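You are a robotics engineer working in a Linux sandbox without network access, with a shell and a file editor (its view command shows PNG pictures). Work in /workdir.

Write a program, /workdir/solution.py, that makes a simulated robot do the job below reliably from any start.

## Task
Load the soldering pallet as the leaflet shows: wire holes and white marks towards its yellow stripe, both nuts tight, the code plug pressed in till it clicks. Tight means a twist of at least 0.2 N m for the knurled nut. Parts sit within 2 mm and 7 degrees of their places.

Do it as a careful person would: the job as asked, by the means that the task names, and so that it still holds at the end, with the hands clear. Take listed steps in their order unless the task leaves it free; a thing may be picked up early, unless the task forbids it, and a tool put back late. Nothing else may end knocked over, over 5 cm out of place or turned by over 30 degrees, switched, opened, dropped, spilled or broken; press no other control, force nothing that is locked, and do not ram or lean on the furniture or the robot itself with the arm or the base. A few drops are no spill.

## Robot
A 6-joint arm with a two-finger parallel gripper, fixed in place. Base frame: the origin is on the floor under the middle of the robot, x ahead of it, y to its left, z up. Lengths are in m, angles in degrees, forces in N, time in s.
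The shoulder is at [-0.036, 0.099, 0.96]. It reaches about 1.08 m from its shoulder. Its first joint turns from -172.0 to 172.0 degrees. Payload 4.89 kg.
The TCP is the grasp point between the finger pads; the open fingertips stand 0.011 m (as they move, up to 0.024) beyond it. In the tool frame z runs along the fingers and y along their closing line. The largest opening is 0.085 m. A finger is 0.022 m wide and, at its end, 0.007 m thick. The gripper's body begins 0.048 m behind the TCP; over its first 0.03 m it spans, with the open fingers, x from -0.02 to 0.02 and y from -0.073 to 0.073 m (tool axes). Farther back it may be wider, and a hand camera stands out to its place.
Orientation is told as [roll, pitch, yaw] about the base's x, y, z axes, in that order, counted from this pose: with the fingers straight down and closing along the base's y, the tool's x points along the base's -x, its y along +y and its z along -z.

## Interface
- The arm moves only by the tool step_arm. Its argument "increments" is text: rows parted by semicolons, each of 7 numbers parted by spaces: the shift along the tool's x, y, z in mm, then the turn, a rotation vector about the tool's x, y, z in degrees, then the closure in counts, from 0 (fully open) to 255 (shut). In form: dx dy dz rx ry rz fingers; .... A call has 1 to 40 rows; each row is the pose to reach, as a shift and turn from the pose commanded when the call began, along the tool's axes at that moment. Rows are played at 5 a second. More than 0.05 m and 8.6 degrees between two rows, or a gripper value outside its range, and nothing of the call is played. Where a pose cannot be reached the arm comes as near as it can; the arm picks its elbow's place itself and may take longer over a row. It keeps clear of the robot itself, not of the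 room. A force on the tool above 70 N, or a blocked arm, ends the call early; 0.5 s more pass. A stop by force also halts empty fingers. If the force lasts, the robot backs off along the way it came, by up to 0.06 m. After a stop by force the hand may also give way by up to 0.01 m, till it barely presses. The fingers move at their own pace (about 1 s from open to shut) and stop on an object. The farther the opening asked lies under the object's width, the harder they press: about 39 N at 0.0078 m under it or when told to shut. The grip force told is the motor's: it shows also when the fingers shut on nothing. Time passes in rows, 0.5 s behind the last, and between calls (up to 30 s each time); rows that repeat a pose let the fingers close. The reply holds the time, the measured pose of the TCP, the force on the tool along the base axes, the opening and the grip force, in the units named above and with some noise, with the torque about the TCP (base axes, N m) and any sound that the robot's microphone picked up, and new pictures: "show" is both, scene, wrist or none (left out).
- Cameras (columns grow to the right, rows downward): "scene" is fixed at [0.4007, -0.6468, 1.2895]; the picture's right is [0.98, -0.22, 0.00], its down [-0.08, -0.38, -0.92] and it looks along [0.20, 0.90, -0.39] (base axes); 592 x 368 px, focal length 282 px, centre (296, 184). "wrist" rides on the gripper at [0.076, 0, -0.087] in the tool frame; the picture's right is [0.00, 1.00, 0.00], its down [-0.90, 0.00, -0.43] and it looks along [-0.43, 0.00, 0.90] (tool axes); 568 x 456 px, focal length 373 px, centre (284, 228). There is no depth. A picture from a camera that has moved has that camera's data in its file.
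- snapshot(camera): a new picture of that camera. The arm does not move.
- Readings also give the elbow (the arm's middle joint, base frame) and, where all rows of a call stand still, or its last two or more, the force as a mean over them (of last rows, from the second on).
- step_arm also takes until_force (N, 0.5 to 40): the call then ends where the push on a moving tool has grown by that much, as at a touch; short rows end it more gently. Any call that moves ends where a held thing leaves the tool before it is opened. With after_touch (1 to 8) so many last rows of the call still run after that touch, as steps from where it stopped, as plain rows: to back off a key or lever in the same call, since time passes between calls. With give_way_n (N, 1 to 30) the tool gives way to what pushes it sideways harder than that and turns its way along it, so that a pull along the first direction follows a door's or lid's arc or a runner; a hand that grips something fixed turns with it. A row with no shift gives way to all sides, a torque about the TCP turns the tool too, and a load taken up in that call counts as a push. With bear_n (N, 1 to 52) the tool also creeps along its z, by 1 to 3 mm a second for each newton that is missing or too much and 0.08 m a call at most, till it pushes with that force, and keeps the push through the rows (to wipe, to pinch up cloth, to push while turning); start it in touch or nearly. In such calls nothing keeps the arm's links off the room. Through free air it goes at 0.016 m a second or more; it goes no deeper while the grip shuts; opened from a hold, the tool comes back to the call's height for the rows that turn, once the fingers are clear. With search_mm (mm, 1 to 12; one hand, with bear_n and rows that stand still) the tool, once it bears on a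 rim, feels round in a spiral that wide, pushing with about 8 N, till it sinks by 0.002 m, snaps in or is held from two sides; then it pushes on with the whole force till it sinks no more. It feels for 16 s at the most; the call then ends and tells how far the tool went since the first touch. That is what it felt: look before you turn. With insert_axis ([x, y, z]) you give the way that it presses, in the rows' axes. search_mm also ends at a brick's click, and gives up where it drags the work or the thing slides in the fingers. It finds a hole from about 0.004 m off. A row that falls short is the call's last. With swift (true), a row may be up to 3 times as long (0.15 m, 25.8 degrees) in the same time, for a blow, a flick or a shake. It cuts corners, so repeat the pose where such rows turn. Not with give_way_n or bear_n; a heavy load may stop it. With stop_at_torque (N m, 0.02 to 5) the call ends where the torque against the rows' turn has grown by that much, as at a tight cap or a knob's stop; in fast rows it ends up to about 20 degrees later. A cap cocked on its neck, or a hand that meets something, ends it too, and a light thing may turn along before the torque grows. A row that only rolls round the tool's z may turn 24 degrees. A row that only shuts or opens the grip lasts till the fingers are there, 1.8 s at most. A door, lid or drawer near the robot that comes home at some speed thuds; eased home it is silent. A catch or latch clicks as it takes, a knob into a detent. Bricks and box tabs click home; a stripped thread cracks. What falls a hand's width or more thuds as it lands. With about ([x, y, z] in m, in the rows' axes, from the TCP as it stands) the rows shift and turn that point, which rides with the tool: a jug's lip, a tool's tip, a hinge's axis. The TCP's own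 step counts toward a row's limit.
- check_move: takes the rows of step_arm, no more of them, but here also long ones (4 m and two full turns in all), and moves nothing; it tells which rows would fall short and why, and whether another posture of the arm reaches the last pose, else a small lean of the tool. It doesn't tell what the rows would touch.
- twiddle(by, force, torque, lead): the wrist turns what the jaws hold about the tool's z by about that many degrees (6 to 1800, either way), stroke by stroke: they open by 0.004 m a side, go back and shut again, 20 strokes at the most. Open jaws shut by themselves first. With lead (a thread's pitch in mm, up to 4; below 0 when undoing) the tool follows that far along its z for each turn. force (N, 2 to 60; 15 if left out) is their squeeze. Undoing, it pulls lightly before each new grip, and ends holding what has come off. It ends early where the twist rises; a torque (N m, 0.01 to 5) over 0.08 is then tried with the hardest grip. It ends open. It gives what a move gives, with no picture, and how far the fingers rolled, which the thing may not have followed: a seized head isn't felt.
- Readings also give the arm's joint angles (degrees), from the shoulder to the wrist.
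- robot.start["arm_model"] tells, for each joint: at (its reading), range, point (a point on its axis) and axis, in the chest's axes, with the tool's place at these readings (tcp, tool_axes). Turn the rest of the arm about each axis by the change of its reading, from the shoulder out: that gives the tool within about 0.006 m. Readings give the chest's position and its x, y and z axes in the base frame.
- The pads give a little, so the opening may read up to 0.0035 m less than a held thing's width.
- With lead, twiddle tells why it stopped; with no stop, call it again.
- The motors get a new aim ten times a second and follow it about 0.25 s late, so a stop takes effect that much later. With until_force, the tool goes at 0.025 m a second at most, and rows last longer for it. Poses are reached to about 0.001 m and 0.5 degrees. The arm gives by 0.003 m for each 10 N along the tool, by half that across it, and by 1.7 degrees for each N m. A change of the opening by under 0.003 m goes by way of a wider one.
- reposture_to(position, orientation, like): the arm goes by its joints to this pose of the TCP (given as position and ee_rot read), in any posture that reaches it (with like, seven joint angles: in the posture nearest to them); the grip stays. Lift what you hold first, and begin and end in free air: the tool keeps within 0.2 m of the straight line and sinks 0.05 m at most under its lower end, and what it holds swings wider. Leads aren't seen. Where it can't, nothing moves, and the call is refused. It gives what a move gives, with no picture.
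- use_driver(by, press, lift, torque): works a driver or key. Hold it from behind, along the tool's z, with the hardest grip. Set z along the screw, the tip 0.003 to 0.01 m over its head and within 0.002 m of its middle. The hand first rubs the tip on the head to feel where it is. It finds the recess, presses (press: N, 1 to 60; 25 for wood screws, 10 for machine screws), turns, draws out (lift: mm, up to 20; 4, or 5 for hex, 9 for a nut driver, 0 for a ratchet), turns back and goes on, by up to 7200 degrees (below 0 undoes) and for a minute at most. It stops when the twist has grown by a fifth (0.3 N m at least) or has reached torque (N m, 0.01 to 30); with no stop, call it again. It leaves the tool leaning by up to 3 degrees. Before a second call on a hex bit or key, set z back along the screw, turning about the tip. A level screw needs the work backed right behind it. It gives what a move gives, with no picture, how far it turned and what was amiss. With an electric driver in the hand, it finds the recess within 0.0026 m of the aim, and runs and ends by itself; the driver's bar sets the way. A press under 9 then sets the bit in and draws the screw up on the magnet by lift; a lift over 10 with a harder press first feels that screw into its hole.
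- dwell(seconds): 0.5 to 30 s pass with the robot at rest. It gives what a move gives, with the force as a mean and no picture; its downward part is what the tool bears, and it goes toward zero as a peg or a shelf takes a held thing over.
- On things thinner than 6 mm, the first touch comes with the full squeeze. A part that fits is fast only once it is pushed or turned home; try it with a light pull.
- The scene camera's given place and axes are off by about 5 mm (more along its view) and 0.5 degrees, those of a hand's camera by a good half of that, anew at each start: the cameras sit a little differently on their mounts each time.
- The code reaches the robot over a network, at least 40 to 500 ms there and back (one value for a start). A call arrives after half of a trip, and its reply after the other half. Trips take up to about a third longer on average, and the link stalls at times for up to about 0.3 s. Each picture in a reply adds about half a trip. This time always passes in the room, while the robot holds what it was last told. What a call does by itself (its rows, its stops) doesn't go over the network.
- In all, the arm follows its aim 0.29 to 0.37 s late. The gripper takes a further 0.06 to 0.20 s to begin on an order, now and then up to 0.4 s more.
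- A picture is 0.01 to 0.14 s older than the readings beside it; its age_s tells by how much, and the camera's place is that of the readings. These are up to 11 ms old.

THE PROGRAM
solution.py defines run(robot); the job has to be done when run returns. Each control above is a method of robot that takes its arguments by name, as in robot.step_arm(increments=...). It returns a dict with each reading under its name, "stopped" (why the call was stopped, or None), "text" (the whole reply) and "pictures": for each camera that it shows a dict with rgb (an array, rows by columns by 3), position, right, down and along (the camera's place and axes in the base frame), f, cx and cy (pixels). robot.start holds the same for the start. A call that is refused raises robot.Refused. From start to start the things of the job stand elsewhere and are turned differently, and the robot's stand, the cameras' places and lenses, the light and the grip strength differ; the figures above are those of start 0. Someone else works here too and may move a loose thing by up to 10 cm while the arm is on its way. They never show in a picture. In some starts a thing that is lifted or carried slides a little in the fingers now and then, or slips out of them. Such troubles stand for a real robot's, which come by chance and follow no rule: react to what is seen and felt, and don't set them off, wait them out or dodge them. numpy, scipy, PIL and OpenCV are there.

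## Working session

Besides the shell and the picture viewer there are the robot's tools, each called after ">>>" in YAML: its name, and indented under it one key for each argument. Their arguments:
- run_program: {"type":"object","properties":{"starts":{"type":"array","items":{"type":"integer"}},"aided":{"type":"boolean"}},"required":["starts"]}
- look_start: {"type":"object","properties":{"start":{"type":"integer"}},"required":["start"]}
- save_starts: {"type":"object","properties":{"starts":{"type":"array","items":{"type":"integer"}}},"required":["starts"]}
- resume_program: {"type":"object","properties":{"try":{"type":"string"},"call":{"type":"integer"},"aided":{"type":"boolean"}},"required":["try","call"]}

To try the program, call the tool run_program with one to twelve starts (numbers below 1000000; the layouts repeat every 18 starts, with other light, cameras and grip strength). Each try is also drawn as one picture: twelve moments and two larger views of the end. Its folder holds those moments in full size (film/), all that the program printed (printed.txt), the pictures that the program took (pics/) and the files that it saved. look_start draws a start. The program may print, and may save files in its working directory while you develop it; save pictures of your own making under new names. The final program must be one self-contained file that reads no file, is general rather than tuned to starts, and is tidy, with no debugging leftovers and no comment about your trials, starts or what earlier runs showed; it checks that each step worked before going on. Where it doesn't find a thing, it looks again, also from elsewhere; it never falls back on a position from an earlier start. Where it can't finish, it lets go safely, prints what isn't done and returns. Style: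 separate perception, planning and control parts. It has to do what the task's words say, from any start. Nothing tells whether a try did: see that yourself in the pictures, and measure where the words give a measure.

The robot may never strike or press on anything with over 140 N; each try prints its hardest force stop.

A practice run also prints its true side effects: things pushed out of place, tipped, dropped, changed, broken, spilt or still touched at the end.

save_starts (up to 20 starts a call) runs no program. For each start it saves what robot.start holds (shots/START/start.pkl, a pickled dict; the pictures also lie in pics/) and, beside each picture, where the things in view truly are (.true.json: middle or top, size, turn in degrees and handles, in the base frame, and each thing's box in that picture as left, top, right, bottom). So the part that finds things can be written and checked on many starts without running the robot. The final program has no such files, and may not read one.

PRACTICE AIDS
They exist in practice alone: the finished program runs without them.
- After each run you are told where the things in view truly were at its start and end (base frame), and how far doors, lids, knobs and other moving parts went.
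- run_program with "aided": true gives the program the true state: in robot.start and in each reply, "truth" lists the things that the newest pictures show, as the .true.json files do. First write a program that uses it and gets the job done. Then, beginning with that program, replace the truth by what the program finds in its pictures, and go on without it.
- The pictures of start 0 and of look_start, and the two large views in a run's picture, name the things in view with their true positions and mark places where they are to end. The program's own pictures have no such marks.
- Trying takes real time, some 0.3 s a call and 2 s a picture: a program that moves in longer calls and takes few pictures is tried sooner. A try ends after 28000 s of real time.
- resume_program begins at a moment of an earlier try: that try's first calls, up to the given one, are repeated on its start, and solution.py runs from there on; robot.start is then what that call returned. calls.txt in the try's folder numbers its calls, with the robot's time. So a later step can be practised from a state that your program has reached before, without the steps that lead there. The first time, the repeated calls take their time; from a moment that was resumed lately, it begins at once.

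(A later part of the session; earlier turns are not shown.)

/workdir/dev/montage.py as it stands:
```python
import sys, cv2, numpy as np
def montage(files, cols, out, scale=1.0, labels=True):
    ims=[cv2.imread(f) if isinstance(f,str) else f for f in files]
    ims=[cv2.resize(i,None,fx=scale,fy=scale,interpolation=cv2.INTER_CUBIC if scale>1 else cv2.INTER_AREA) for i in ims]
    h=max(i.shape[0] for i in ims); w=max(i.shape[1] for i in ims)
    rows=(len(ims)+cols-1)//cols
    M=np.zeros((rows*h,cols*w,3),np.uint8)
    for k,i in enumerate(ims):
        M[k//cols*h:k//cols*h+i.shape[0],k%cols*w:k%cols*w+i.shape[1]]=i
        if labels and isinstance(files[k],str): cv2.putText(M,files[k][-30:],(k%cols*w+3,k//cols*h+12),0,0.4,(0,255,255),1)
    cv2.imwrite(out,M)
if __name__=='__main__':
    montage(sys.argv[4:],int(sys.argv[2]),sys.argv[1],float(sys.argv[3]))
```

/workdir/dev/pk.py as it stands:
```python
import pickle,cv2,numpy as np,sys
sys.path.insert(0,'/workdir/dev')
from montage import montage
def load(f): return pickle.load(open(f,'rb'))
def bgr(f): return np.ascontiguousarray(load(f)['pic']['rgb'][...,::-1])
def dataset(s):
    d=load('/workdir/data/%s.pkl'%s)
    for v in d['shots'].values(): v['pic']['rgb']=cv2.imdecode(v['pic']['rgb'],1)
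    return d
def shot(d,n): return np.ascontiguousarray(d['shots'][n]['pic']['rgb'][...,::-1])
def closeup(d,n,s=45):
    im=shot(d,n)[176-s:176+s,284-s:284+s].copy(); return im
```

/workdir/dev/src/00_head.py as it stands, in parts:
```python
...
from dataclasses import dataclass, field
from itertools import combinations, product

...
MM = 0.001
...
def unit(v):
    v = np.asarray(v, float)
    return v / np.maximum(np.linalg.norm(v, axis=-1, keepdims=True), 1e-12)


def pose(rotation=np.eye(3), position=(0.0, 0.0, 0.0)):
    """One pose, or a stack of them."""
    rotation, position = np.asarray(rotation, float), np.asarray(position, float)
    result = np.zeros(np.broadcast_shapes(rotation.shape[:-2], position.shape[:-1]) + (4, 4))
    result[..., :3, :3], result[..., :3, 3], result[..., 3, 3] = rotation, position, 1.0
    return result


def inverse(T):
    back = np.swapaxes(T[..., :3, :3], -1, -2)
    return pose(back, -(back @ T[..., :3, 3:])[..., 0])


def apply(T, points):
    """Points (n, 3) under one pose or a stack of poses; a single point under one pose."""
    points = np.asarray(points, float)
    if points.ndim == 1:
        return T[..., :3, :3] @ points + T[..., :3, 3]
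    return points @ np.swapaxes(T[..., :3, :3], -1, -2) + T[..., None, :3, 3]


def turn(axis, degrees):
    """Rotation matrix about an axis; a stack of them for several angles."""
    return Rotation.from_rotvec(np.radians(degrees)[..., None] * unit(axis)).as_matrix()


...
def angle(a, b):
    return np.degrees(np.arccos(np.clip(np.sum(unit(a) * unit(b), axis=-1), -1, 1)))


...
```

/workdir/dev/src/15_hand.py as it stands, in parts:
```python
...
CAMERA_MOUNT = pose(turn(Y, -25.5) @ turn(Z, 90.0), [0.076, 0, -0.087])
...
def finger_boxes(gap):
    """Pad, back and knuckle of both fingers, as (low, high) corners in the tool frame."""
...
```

View /workdir/view/a.png

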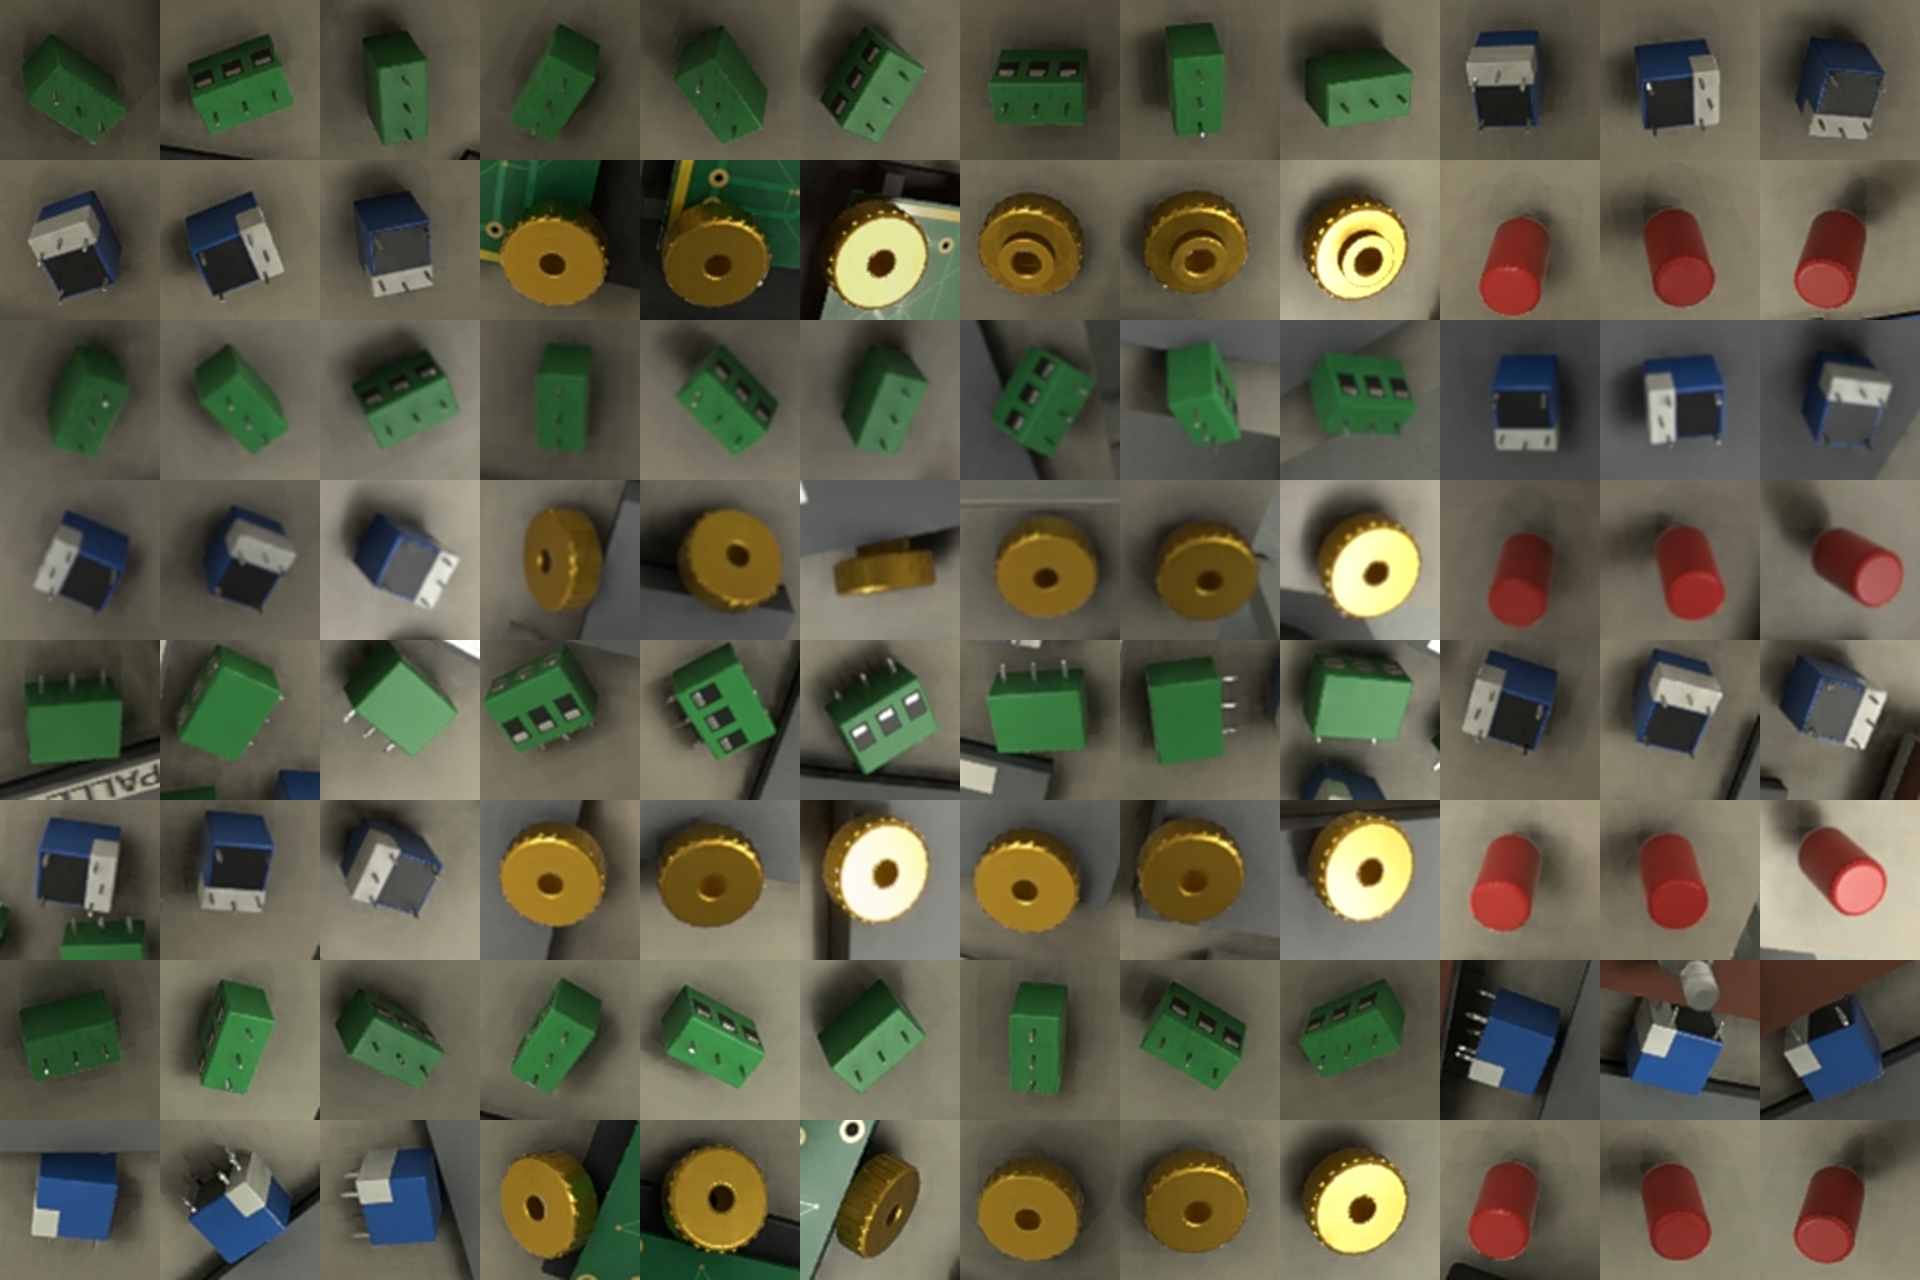

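```bash
cd /workdir && cat > dev/src/10_shapes.py <<'E'
# ---- Solids --------------------------------------------------------------------------

@dataclass
class Prism:
    """A convex solid: an outline (counter-clockwise) drawn out along the z of its frame."""
    outline: np.ndarray
    low: float
    high: float
    paint: str
    frame: np.ndarray

    @property
    def flat(self):
        """Whether this is only a painted patch."""
        return self.high - self.low < 0.2 * MM

    def ring(self, z):
        return apply(self.frame, np.c_[self.outline, np.full(len(self.outline), z)])

    def faces(self):
        """Corners and outward normal of the top, the bottom and the sides."""
        top, bottom, up = self.ring(self.high), self.ring(self.low), self.frame[:3, 2]
        faces = [(top, up), (bottom[::-1], -up)]
        for i in range(len(top)):
            faces.append((np.array([bottom[i - 1], bottom[i], top[i], top[i - 1]]),
                          unit(np.cross(top[i] - top[i - 1], up))))
        return faces

    @cached_property
    def planes(self):
        normals = np.array([normal for _, normal in self.faces()])
        return normals, np.array([corners[0] @ normal for corners, normal in self.faces()])

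    def depth(self, points):
        """How far points lie inside the solid; below zero outside."""
        normals, offsets = self.planes
        return (offsets - points @ normals.T).min(axis=-1)

    def blocks(self, points, eye):
        """Whether the solid stands between each point and the eye."""
        normals, offsets = self.planes
        room, rate = offsets - 0.15 * MM - points @ normals.T, (eye - points) @ normals.T
        share = room / np.where(np.abs(rate) < 1e-12, 1e-12, rate)
        enter = np.where(rate < 0, share, 0.0).max(axis=-1)
        return enter < np.where(rate > 0, share, 1.0).min(axis=-1)


def block(xs, ys, zs, paint, frame=pose()):
    """A box, from its extents in millimetres."""
    outline = np.array([(xs[0], ys[0]), (xs[1], ys[0]), (xs[1], ys[1]), (xs[0], ys[1])])
    return Prism(outline * MM, zs[0] * MM, zs[1] * MM, paint, frame)


def disc(x, y, diameter, zs, paint, frame=pose()):
    """A cylinder, from its measures in millimetres."""
    around = np.linspace(0, 2 * np.pi, 24 if diameter > 10 else 12, endpoint=False)
    outline = np.c_[np.cos(around), np.sin(around)] * diameter / 2 + (x, y)
    return Prism(outline * MM, zs[0] * MM, zs[1] * MM, paint, frame)


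def coat(z, layer=1):
    """The extent of a patch of paint on a face at that height."""
    return z - 0.02, z + 0.05 * layer


FRONT = pose(turn(X, 90.0))     # for patches on a -y face: x, then z, then -y
UNDER = pose(turn(X, 180.0))    # for patches on an underside: x, then -y, then -z


@dataclass
class Spots:
    """Small pieces of a surface."""
    points: np.ndarray
    normals: np.ndarray
    areas: np.ndarray
    paints: np.ndarray


@dataclass
class Edges:
    """Points on edges, with the normals of the two faces that meet there."""
    points: np.ndarray
    tangents: np.ndarray
    normals: np.ndarray
    paints: np.ndarray


class Shape:
    """What a kind of thing looks like, and the ways that it can lie."""

    def __init__(self, name, prisms, spacing, rests=(Z,), round_=False):
        self.name, self.prisms, self.spacing = name, prisms, spacing * MM
        self.rests, self.round = np.array(rests, float), round_
        self.solids = [prism for prism in prisms if not prism.flat]
        self.corners = np.vstack([solid.ring(z) for solid in self.solids
                                  for z in (solid.low, solid.high)])
        self.low, self.high = self.corners.min(axis=0), self.corners.max(axis=0)
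        self.middle = (self.low + self.high) / 2
        self.radius = np.linalg.norm(self.corners - self.middle, axis=1).max()

    def _bare(self, points, owner):
        bare = np.ones(len(points), bool)
        for prism in self.prisms:
            if prism is not owner:
                bare &= prism.depth(points) < 0
        return bare

    @cached_property
    def spots(self):
        found = []
        for prism in self.prisms:
            for corners, normal in prism.faces()[:1 if prism.flat else None]:
                points, area = face_grid(corners, normal, self.spacing)
                for point in points[self._bare(points + 0.01 * MM * normal, prism)]:
                    found.append((point, normal, area, prism.paint))
        return Spots(*map(np.array, zip(*found)))

    @cached_property
    def edges(self):
        found = []
        for prism in self.prisms:
            top, bottom, faces = prism.ring(prism.high), prism.ring(prism.low), prism.faces()
            up, sides = faces[0][1], [normal for _, normal in faces[2:]]
            lines = []
            for i, side in enumerate(sides):
                lines.append((top[i - 1], top[i], up, up if prism.flat else side))
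                if not prism.flat:
                    lines.append((bottom[i], bottom[i - 1], -up, side))
                    lines.append((top[i - 1], bottom[i - 1], side, sides[i - 1]))
            for a, b, first, second in lines:
                count = max(1, round(np.linalg.norm(b - a) / self.spacing))
                points = a + (b - a) * ((np.arange(count) + 0.5) / count)[:, None]
                outside = points + 0.01 * MM * (first + second)
                for point in points[self._bare(outside, prism)]:
                    found.append((point, unit(b - a), (first, second), prism.paint))
        return Edges(*map(np.array, zip(*found)))

    def hides(self, points, eye):
        """Whether points in the shape's frame are hidden from the eye by the shape."""
        return np.any([solid.blocks(points, eye) for solid in self.solids], axis=0)


def face_grid(corners, normal, spacing):
    """Evenly spread points on a convex face, and the area that each stands for."""
    along = unit(corners[1] - corners[0])
    axes = np.array([along, np.cross(normal, along)])
    flat = (corners - corners[0]) @ axes.T
    steps = []
    for low, high in zip(flat.min(axis=0), flat.max(axis=0)):
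        count = max(1 if len(corners) == 4 else 2, round((high - low) / spacing))
        steps.append(low + (high - low) * (np.arange(count) + 0.5) / count)
    grid = np.array(list(product(*steps)))
    outline = (flat / MM).astype(np.float32)
    grid = grid[[cv2.pointPolygonTest(outline, tuple(point / MM), False) >= 0 for point in grid]]
    return corners[0] + grid @ axes, cv2.contourArea(outline) * MM ** 2 / len(grid)


E
cat > dev/src/12_things.py <<'E'
# ---- The things, in millimetres; each part is drawn the way it goes into the pallet -------

STATIONS = (-72, 0, 72)
STUDS = ((-124, -5.5), (124, -5.5))
SOCKET = (122, 37.5)
BOX_RESTS = (Z, X, -X, Y, -Y, -Z)

PALLET = Shape("pallet", [
    block((-142, 142), (-52, 52), (0, 20), "brown"),
    block((-95, 95), (-48.8, -41.6), coat(20), "gold"),
    disc(*SOCKET, 15, coat(20), "red"), disc(*SOCKET, 7, coat(20, 2), "hole"),
    *[block((x - 7, x + 7), (0.2, 3.1), coat(20), "white") for x in STATIONS],
    *[disc(x + dx, y, 6, (20, 31), "metal")
      for x, dx, y in product(STATIONS, (-18.5, 18.5), (-27.3, 27.3))],
    *[disc(x + side * 18.5, side * 27.3, 3, (31, 40), "metal")
      for x, side in product(STATIONS, (-1, 1))],
    *[disc(*stud, 12, (20, 32.6), "metal") for stud in STUDS],
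    *[disc(*stud, 6, (32.6, 52), "metal") for stud in STUDS]], spacing=5)

TERMINAL = Shape("screw terminal", [
    block((-11.5, 11.5), (-6, 6), (0, 18), "green"),
    *[block((x - 2.5, x + 2.5), (9, 16), coat(6), "bore", FRONT) for x in (-7.6, 0, 7.6)],
    *[disc(x, 0, 5.5, coat(0), "bore", UNDER) for x in (-7.6, 0, 7.6)],
    *[block((x - 0.5, x + 0.5), (-0.5, 0.5), (18, 22), "pin") for x in (-7.6, 0, 7.6)]],
    spacing=2, rests=BOX_RESTS)

RELAY = Shape("relay", [
    block((-7.75, 7.75), (-9.5, 9.5), (0, 17.6), "blue"),
    block((-7.95, 7.95), (-9.7, -4), (10.8, 18), "white"),
    block((-6.8, 6.8), (-4, 8.5), coat(17.6), "black"),
    *[block((x - 0.5, x + 0.5), (y - 0.5, y + 0.5), (17.6, 22), "pin")
      for x, y in ((-6, 7.7), (6, 7.7), (-6, -4.4), (6, -4.4), (0, -6.4))]],
    spacing=2, rests=BOX_RESTS)

BOARD_HOLES = ((-18.5, -27.3), (18.5, 27.3))
BOARD_PADS = ((-7.6, -21.1), (0, -21.1), (7.6, -21.1),
              (-6, 21.8), (6, 21.8), (-6, 9.7), (6, 9.7), (0, 7.7))
BOARD = Shape("board", [
    block((-23, 23), (-32, 32), (0, 1.6), "green"),
    block((-11, 17), (-31, -28), coat(1.6), "gold"),
    *[disc(x, y, 7, coat(1.6), "gold") for x, y in BOARD_HOLES],
    *[disc(x, y, 4.6, coat(1.6), "gold") for x, y in BOARD_PADS]],
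    spacing=3, rests=(Z, -Z))

BAR = Shape("clamp bar", [
    block((-136, 136), (-9, 9), (2, 12), "metal"),
    *[block((x - 10, x + 10), (-7, 7), (0, 2), "red") for x in STATIONS],
    *[disc(x, 0, 7, coat(12), "hole") for x in (-124, 124)],
    *[disc(x, 0, 7, coat(-2), "hole", UNDER) for x in (-124, 124)]],
    spacing=4, rests=(Z, Y, -Y, -Z))

NUT = Shape("knurled nut", [
    disc(0, 0, 26, (5, 13), "gold"), disc(0, 0, 13, (0, 5), "gold"),
    disc(0, 0, 6.5, coat(13), "hole"), disc(0, 0, 6.5, coat(0), "hole", UNDER)],
    spacing=2, rests=(Z, X, -Z), round_=True)

PLUG = Shape("code plug", [disc(0, 0, 15, (12, 34), "red"), disc(0, 0, 6, (0, 12), "metal")],
             spacing=2, rests=(Z, X, -Z), round_=True)

FURNISHINGS = (
    Shape("clamp parts block", [block((-50, 50), (-145, 145), (0, 15), "grey")], spacing=8),
    Shape("flat parts block", [block((-50, 50), (-95, 95), (0, 8), "grey")], spacing=8),
    Shape("board rest", [block((-110, 110), (-38, 38), (0, 4), "black")], spacing=6),
    Shape("plug carton", [block((-32, 32), (-20, 20), (0, 16), "white")], spacing=4),
    Shape("board case", [block((-38, 38), (-27, 27), (0, 17), "black")], spacing=4))


E
sed -i 's/^from itertools import combinations, product/from functools import cached_property\nfrom itertools import combinations, product/' dev/src/00_head.py
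python3 - <<'E'
import sys; sys.path.insert(0,'/workdir/dev')
from pk import *
d=dataset(19); e=dataset(17); f=dataset(33); g=dataset(18)
ims=[shot(d,'bar0_0'),shot(d,'bar0_1'),shot(e,'bar0_0'),shot(g,'board0_0'),shot(f,'board0_0'),shot(f,'board1_0'),shot(f,'board2_1'),shot(g,'cal0'),shot(g,'cal2')]
montage([i[:330] for i in ims],3,'/workdir/view/a.png',1.15)
E
```

```text
(no output)
```

View /workdir/view/a.png

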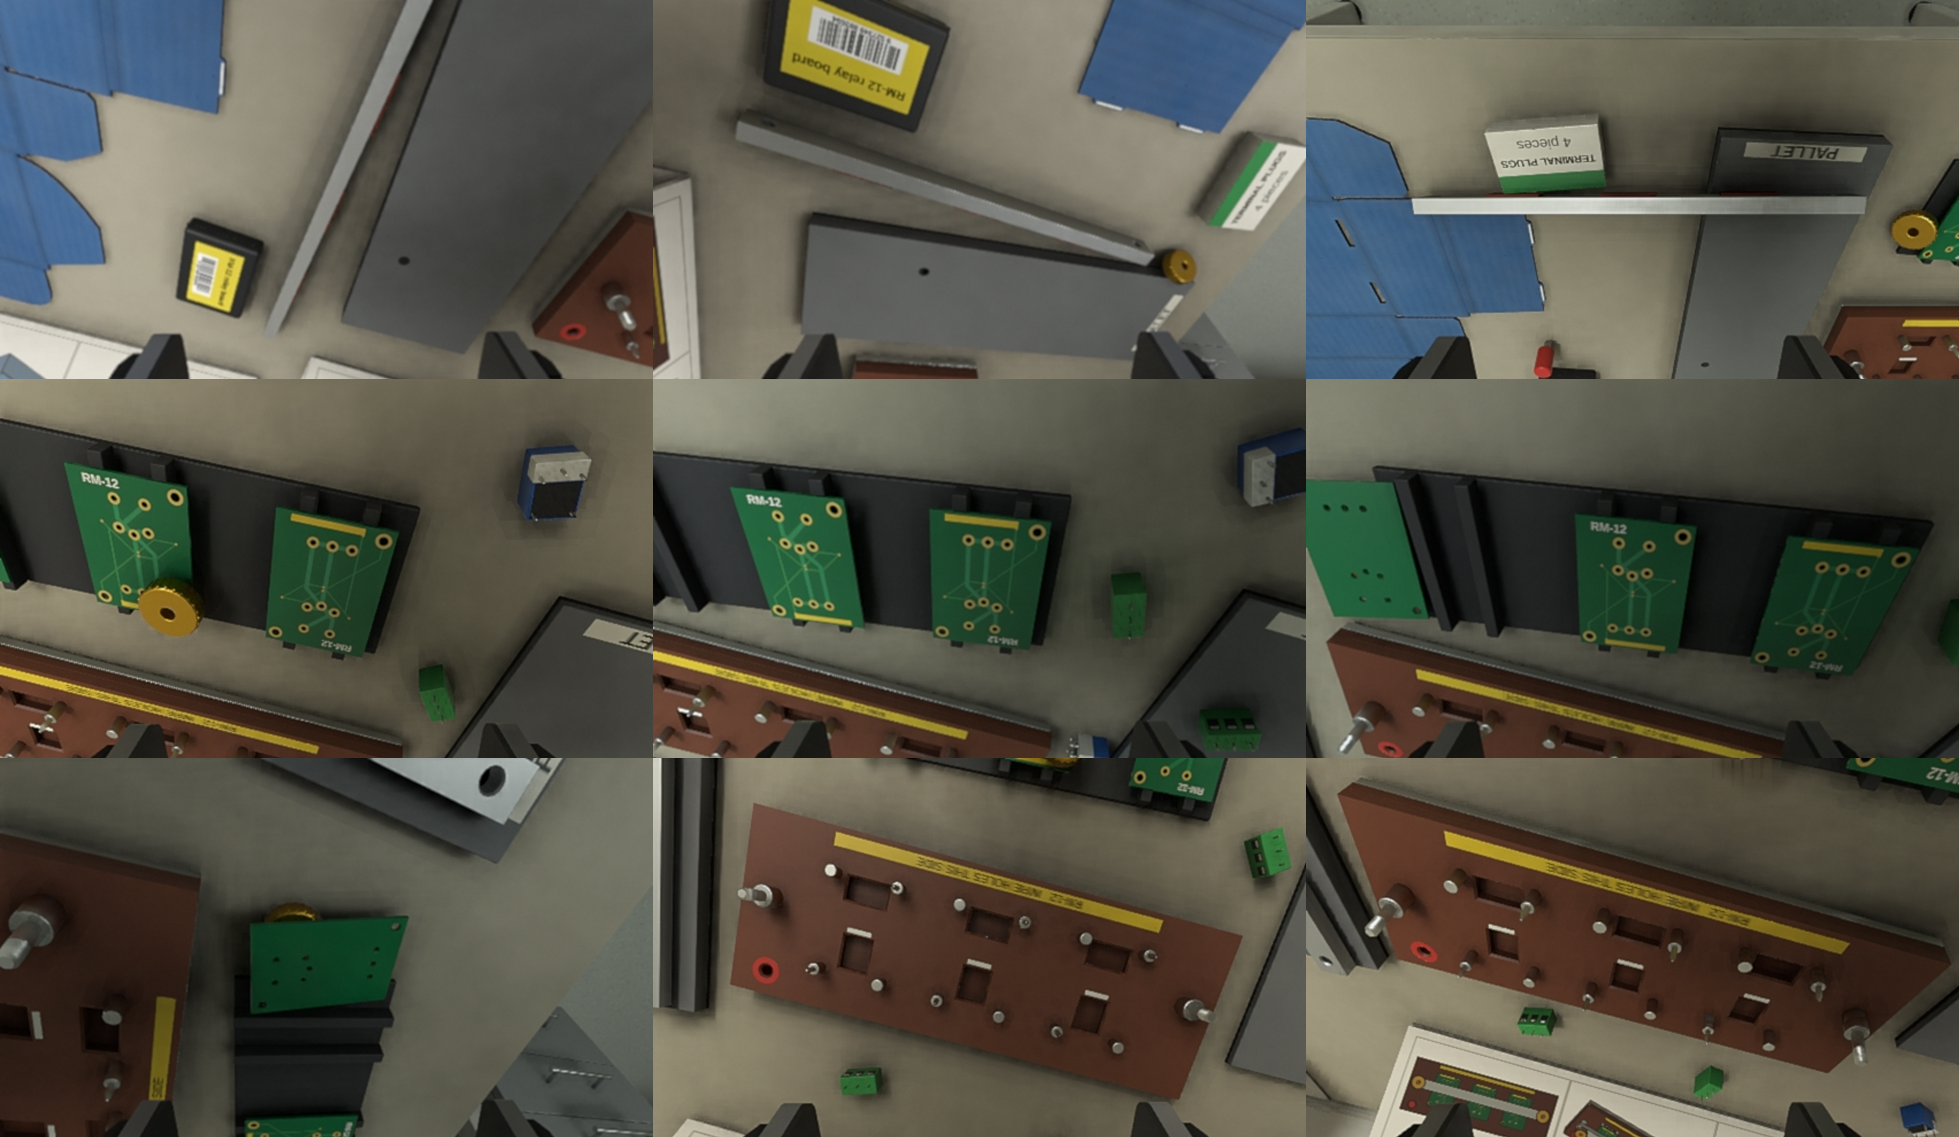

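```bash
cd /workdir && cat > dev/src/20_view.py <<'E'
# ======================================================================================
# Perception
# ======================================================================================

def ramp(values, zero, one):
    return np.clip((values - zero) / (one - zero), 0, 1)


def blur(image, sigma):
    return cv2.GaussianBlur(image, (0, 0), sigma)


def chroma(rgb):
    """Colour without brightness as complex numbers: the angle is hue, the size saturation."""
    red, green, blue = np.moveaxis(rgb, -1, 0)
    return (((red - green) / 2 ** 0.5 + 1j * (red + green - 2 * blue) / 6 ** 0.5)
            / (rgb.mean(axis=-1) + 8)).astype(np.complex64)


def lookup(image, pixels, outside=0.0):
    """The picture's values at pixel places (n, m, 2)."""
    pixels = np.ascontiguousarray(pixels, np.float32)
    return np.concatenate([cv2.remap(image, pixels[i:i + 30000], None, cv2.INTER_LINEAR,
                                     borderValue=outside) for i in range(0, len(pixels), 30000)])


@dataclass
class Camera:
    """What has been learned about the hand camera: its mount and its colour cast."""
    mount: np.ndarray = field(default_factory=CAMERA_MOUNT.copy)
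    gains: np.ndarray = field(default_factory=lambda: np.ones(3, np.float32))
    table_light: float = 120.0

    def balance(self, rgb):
        """Sets the gains so that the table, the commonest warm grey, has no colour."""
        colours = blur(rgb.astype(np.float32), 2)[::3, ::3].reshape(-1, 3)
        colours = colours[(colours.min(axis=1) > 40) & (colours.max(axis=1) < 235)]
        tints = chroma(colours)
        counts, xs, ys = np.histogram2d(tints.real, tints.imag, 60, [[-0.3, 0.3], [-0.2, 0.4]])
        counts = ndimage.gaussian_filter(counts, 1.2)
        peaks = np.argwhere((counts == ndimage.maximum_filter(counts, 5))
                            & (counts > 0.3 * counts.max()))
        i, j = peaks[np.argmax(peaks[:, 1])]
        table = np.median(colours[np.abs(tints - complex(xs[i] + 0.005, ys[j] + 0.005)) < 0.03], axis=0)
        self.gains, self.table_light = (table.mean() / table).astype(np.float32), table.mean()


class View:
    """A picture of the hand camera, with the tool pose that it was taken from."""

    def __init__(self, picture, tool, gap, camera):
        self.camera, self.tool, self.gap, self.f = camera, tool, gap, picture["f"]
        self.centre = np.array([picture["cx"], picture["cy"]]) - 0.5
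        self.rgb = picture["rgb"].astype(np.float32) * camera.gains
        self._paints = {}

    @property
    def pose(self):
        return self.tool @ self.camera.mount

    @property
    def eye(self):
        return self.pose[:3, 3]

    def pixels(self, local):
        """Where points given in the camera's frame appear."""
        return local[..., :2] * (self.f / np.maximum(local[..., 2:], 0.01)) + self.centre

    def project(self, points):
        return self.pixels(apply(inverse(self.pose), points))

    def rays(self, pixels):
        flat = (np.asarray(pixels, float) - self.centre) / self.f
        return unit(np.concatenate([flat, np.ones_like(flat[..., :1])], axis=-1)) @ self.pose[:3, :3].T

    @cached_property
    def clear(self):
        """1 where the fingers are not in the way."""
        mask = np.ones(self.rgb.shape[:2], np.uint8)
        knuckles = [(np.array([-0.02, side * 0.04 - 0.035, -0.07]),
                     np.array([0.02, side * 0.04 + 0.035, -0.045])) for side in (-1, 1)]
        for low, high in finger_boxes(self.gap) + knuckles:
            corners = np.array(list(product(*zip(low, high))))
            pixels = self.pixels(apply(inverse(self.camera.mount), corners))
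            cv2.fillConvexPoly(mask, cv2.convexHull(np.round(pixels).astype(np.int32)), 0)
        return cv2.erode(mask, np.ones((7, 7), np.uint8), borderValue=0).astype(np.float32)

    @cached_property
    def tint(self):
        return chroma(blur(self.rgb, 0.7))

    @cached_property
    def light(self):
        """Brightness, as a share of the table's."""
        light = blur(self.rgb.mean(axis=-1), 0.6)
        table = light[(np.abs(chroma(blur(self.rgb, 2))) < 0.035) & (self.clear > 0) & (light > 40)]
        return light / float(np.percentile(table, 60) if len(table) > 3000 else self.camera.table_light)

    def _hue(self, hue, width, weak, strong):
        off = np.abs(np.angle(self.tint * np.complex64(np.exp(-1j * np.radians(hue))), deg=True))
        return ramp(off, width + 6, width - 6) * ramp(np.abs(self.tint), weak, strong)

    def _paint(self, name):
        strength = np.abs(self.tint)
        if name == "green":
            return self._hue(182, 45, 0.08, 0.24)
        if name == "gold":
            return self._hue(82, 26, 0.12, 0.40)
        if name == "red":
            return self._hue(22, 22, 0.30, 0.65)
        if name == "brown":
            return self._hue(36, 26, 0.08, 0.18) * ramp(strength, 0.7, 0.55)
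        if name == "blue":
            return self._hue(-107, 25, 0.20, 0.45)
        if name == "hole":
            around = cv2.morphologyEx(self.light, cv2.MORPH_CLOSE, np.ones((21, 21), np.uint8))
            return ramp(self.light / (around + 0.02), 0.85, 0.55)
        if name == "bore":
            return np.maximum(1 - ramp(strength, 0.15, 0.35), ramp(self.paint("hole"), 0.5, 1))
        if name == "pin":
            return np.full_like(strength, 0.5)
        cool = ramp(-chroma(blur(self.rgb, 1.2)).imag, 0.015, 0.055) * ramp(strength, 0.34, 0.22)
        if name == "black":
            return ramp(self.light, 0.8, 0.55) * np.maximum(
                cool, ramp(self.light, 0.35, 0.2) * ramp(strength, 0.34, 0.22))
        if name == "grey":
            return cool * ramp(self.light, 0.2, 0.45)
        return cool * ramp(self.light, 0.6, 1.0)

    def paint(self, name):
        """How surely each pixel shows that paint, from 0 to 1."""
        if name not in self._paints:
            self._paints[name] = self._paint(name).astype(np.float32)
        return self._paints[name]

    def evidence(self, name):
        """From -1 to 1: what each pixel says for that paint."""
        if ("evidence", name) not in self._paints:
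            self._paints["evidence", name] = (2 * self.paint(name) - 1) * self.clear
        return self._paints["evidence", name]


E
cat > dev/lib.py <<'E'
import sys,glob,time
sys.path.insert(0,'/workdir/dev')
from pk import *
exec(''.join(open(f).read() for f in sorted(glob.glob('/workdir/dev/src/*.py'))),globals())
SETS=[18,19,20,21,22,23,24,25,26,27,28,29,30,31,14,33,34,17]
def views_of(d):
    cam=Camera(); cam.balance(d['shots']['over0']['pic']['rgb'])
    return cam,{n:View(v['pic'],v['tool'],v['gap'],cam) for n,v in d['shots'].items()}
def paintmap(v):
    out=np.zeros(v.rgb.shape,np.float32)
    for n,c in dict(green=(0,200,0),gold=(0,200,255),red=(0,0,255),brown=(40,70,120),blue=(255,60,0),black=(120,0,120),grey=(90,90,90),metal=(165,165,165)).items():
        out+=v.paint(n)[...,None]*np.array(c,np.float32)
    return (np.clip(out,0,255)*(0.4+0.6*v.clear[...,None])).astype(np.uint8)
def bgrv(v): return np.ascontiguousarray(np.clip(v.rgb[...,::-1],0,255).astype(np.uint8))
E
python3 - <<'E'
import sys; sys.path.insert(0,'/workdir/dev')
from lib import *
ims=[]
for s in SETS:
    d=dataset(s); cam,V=views_of(d); print(s,cam.gains.round(3),round(cam.table_light))
    ims.append(paintmap(V['survey2'])[:400])
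montage(ims,4,'/workdir/view/a.png',0.8)
E
```

```text
18 [0.907 0.959 1.17 ] 115
19 [0.93  0.97  1.118] 118
20 [0.893 0.971 1.176] 117
21 [0.928 0.952 1.146] 129
22 [0.911 0.968 1.15 ] 118
23 [0.935 0.954 1.133] 102
24 [0.921 0.945 1.168] 126
25 [0.892 0.942 1.224] 127
26 [0.926 0.958 1.141] 171
27 [0.919 0.962 1.146] 135
28 [0.913 0.963 1.153] 157
29 [0.896 0.964 1.18 ] 124
30 [0.948 0.945 1.129] 94
31 [0.946 0.964 1.105] 116
14 [0.919 0.964 1.142] 125
33 [0.952 0.956 1.107] 103
34 [0.955 0.954 1.106] 114
17 [0.927 0.952 1.148] 123
```

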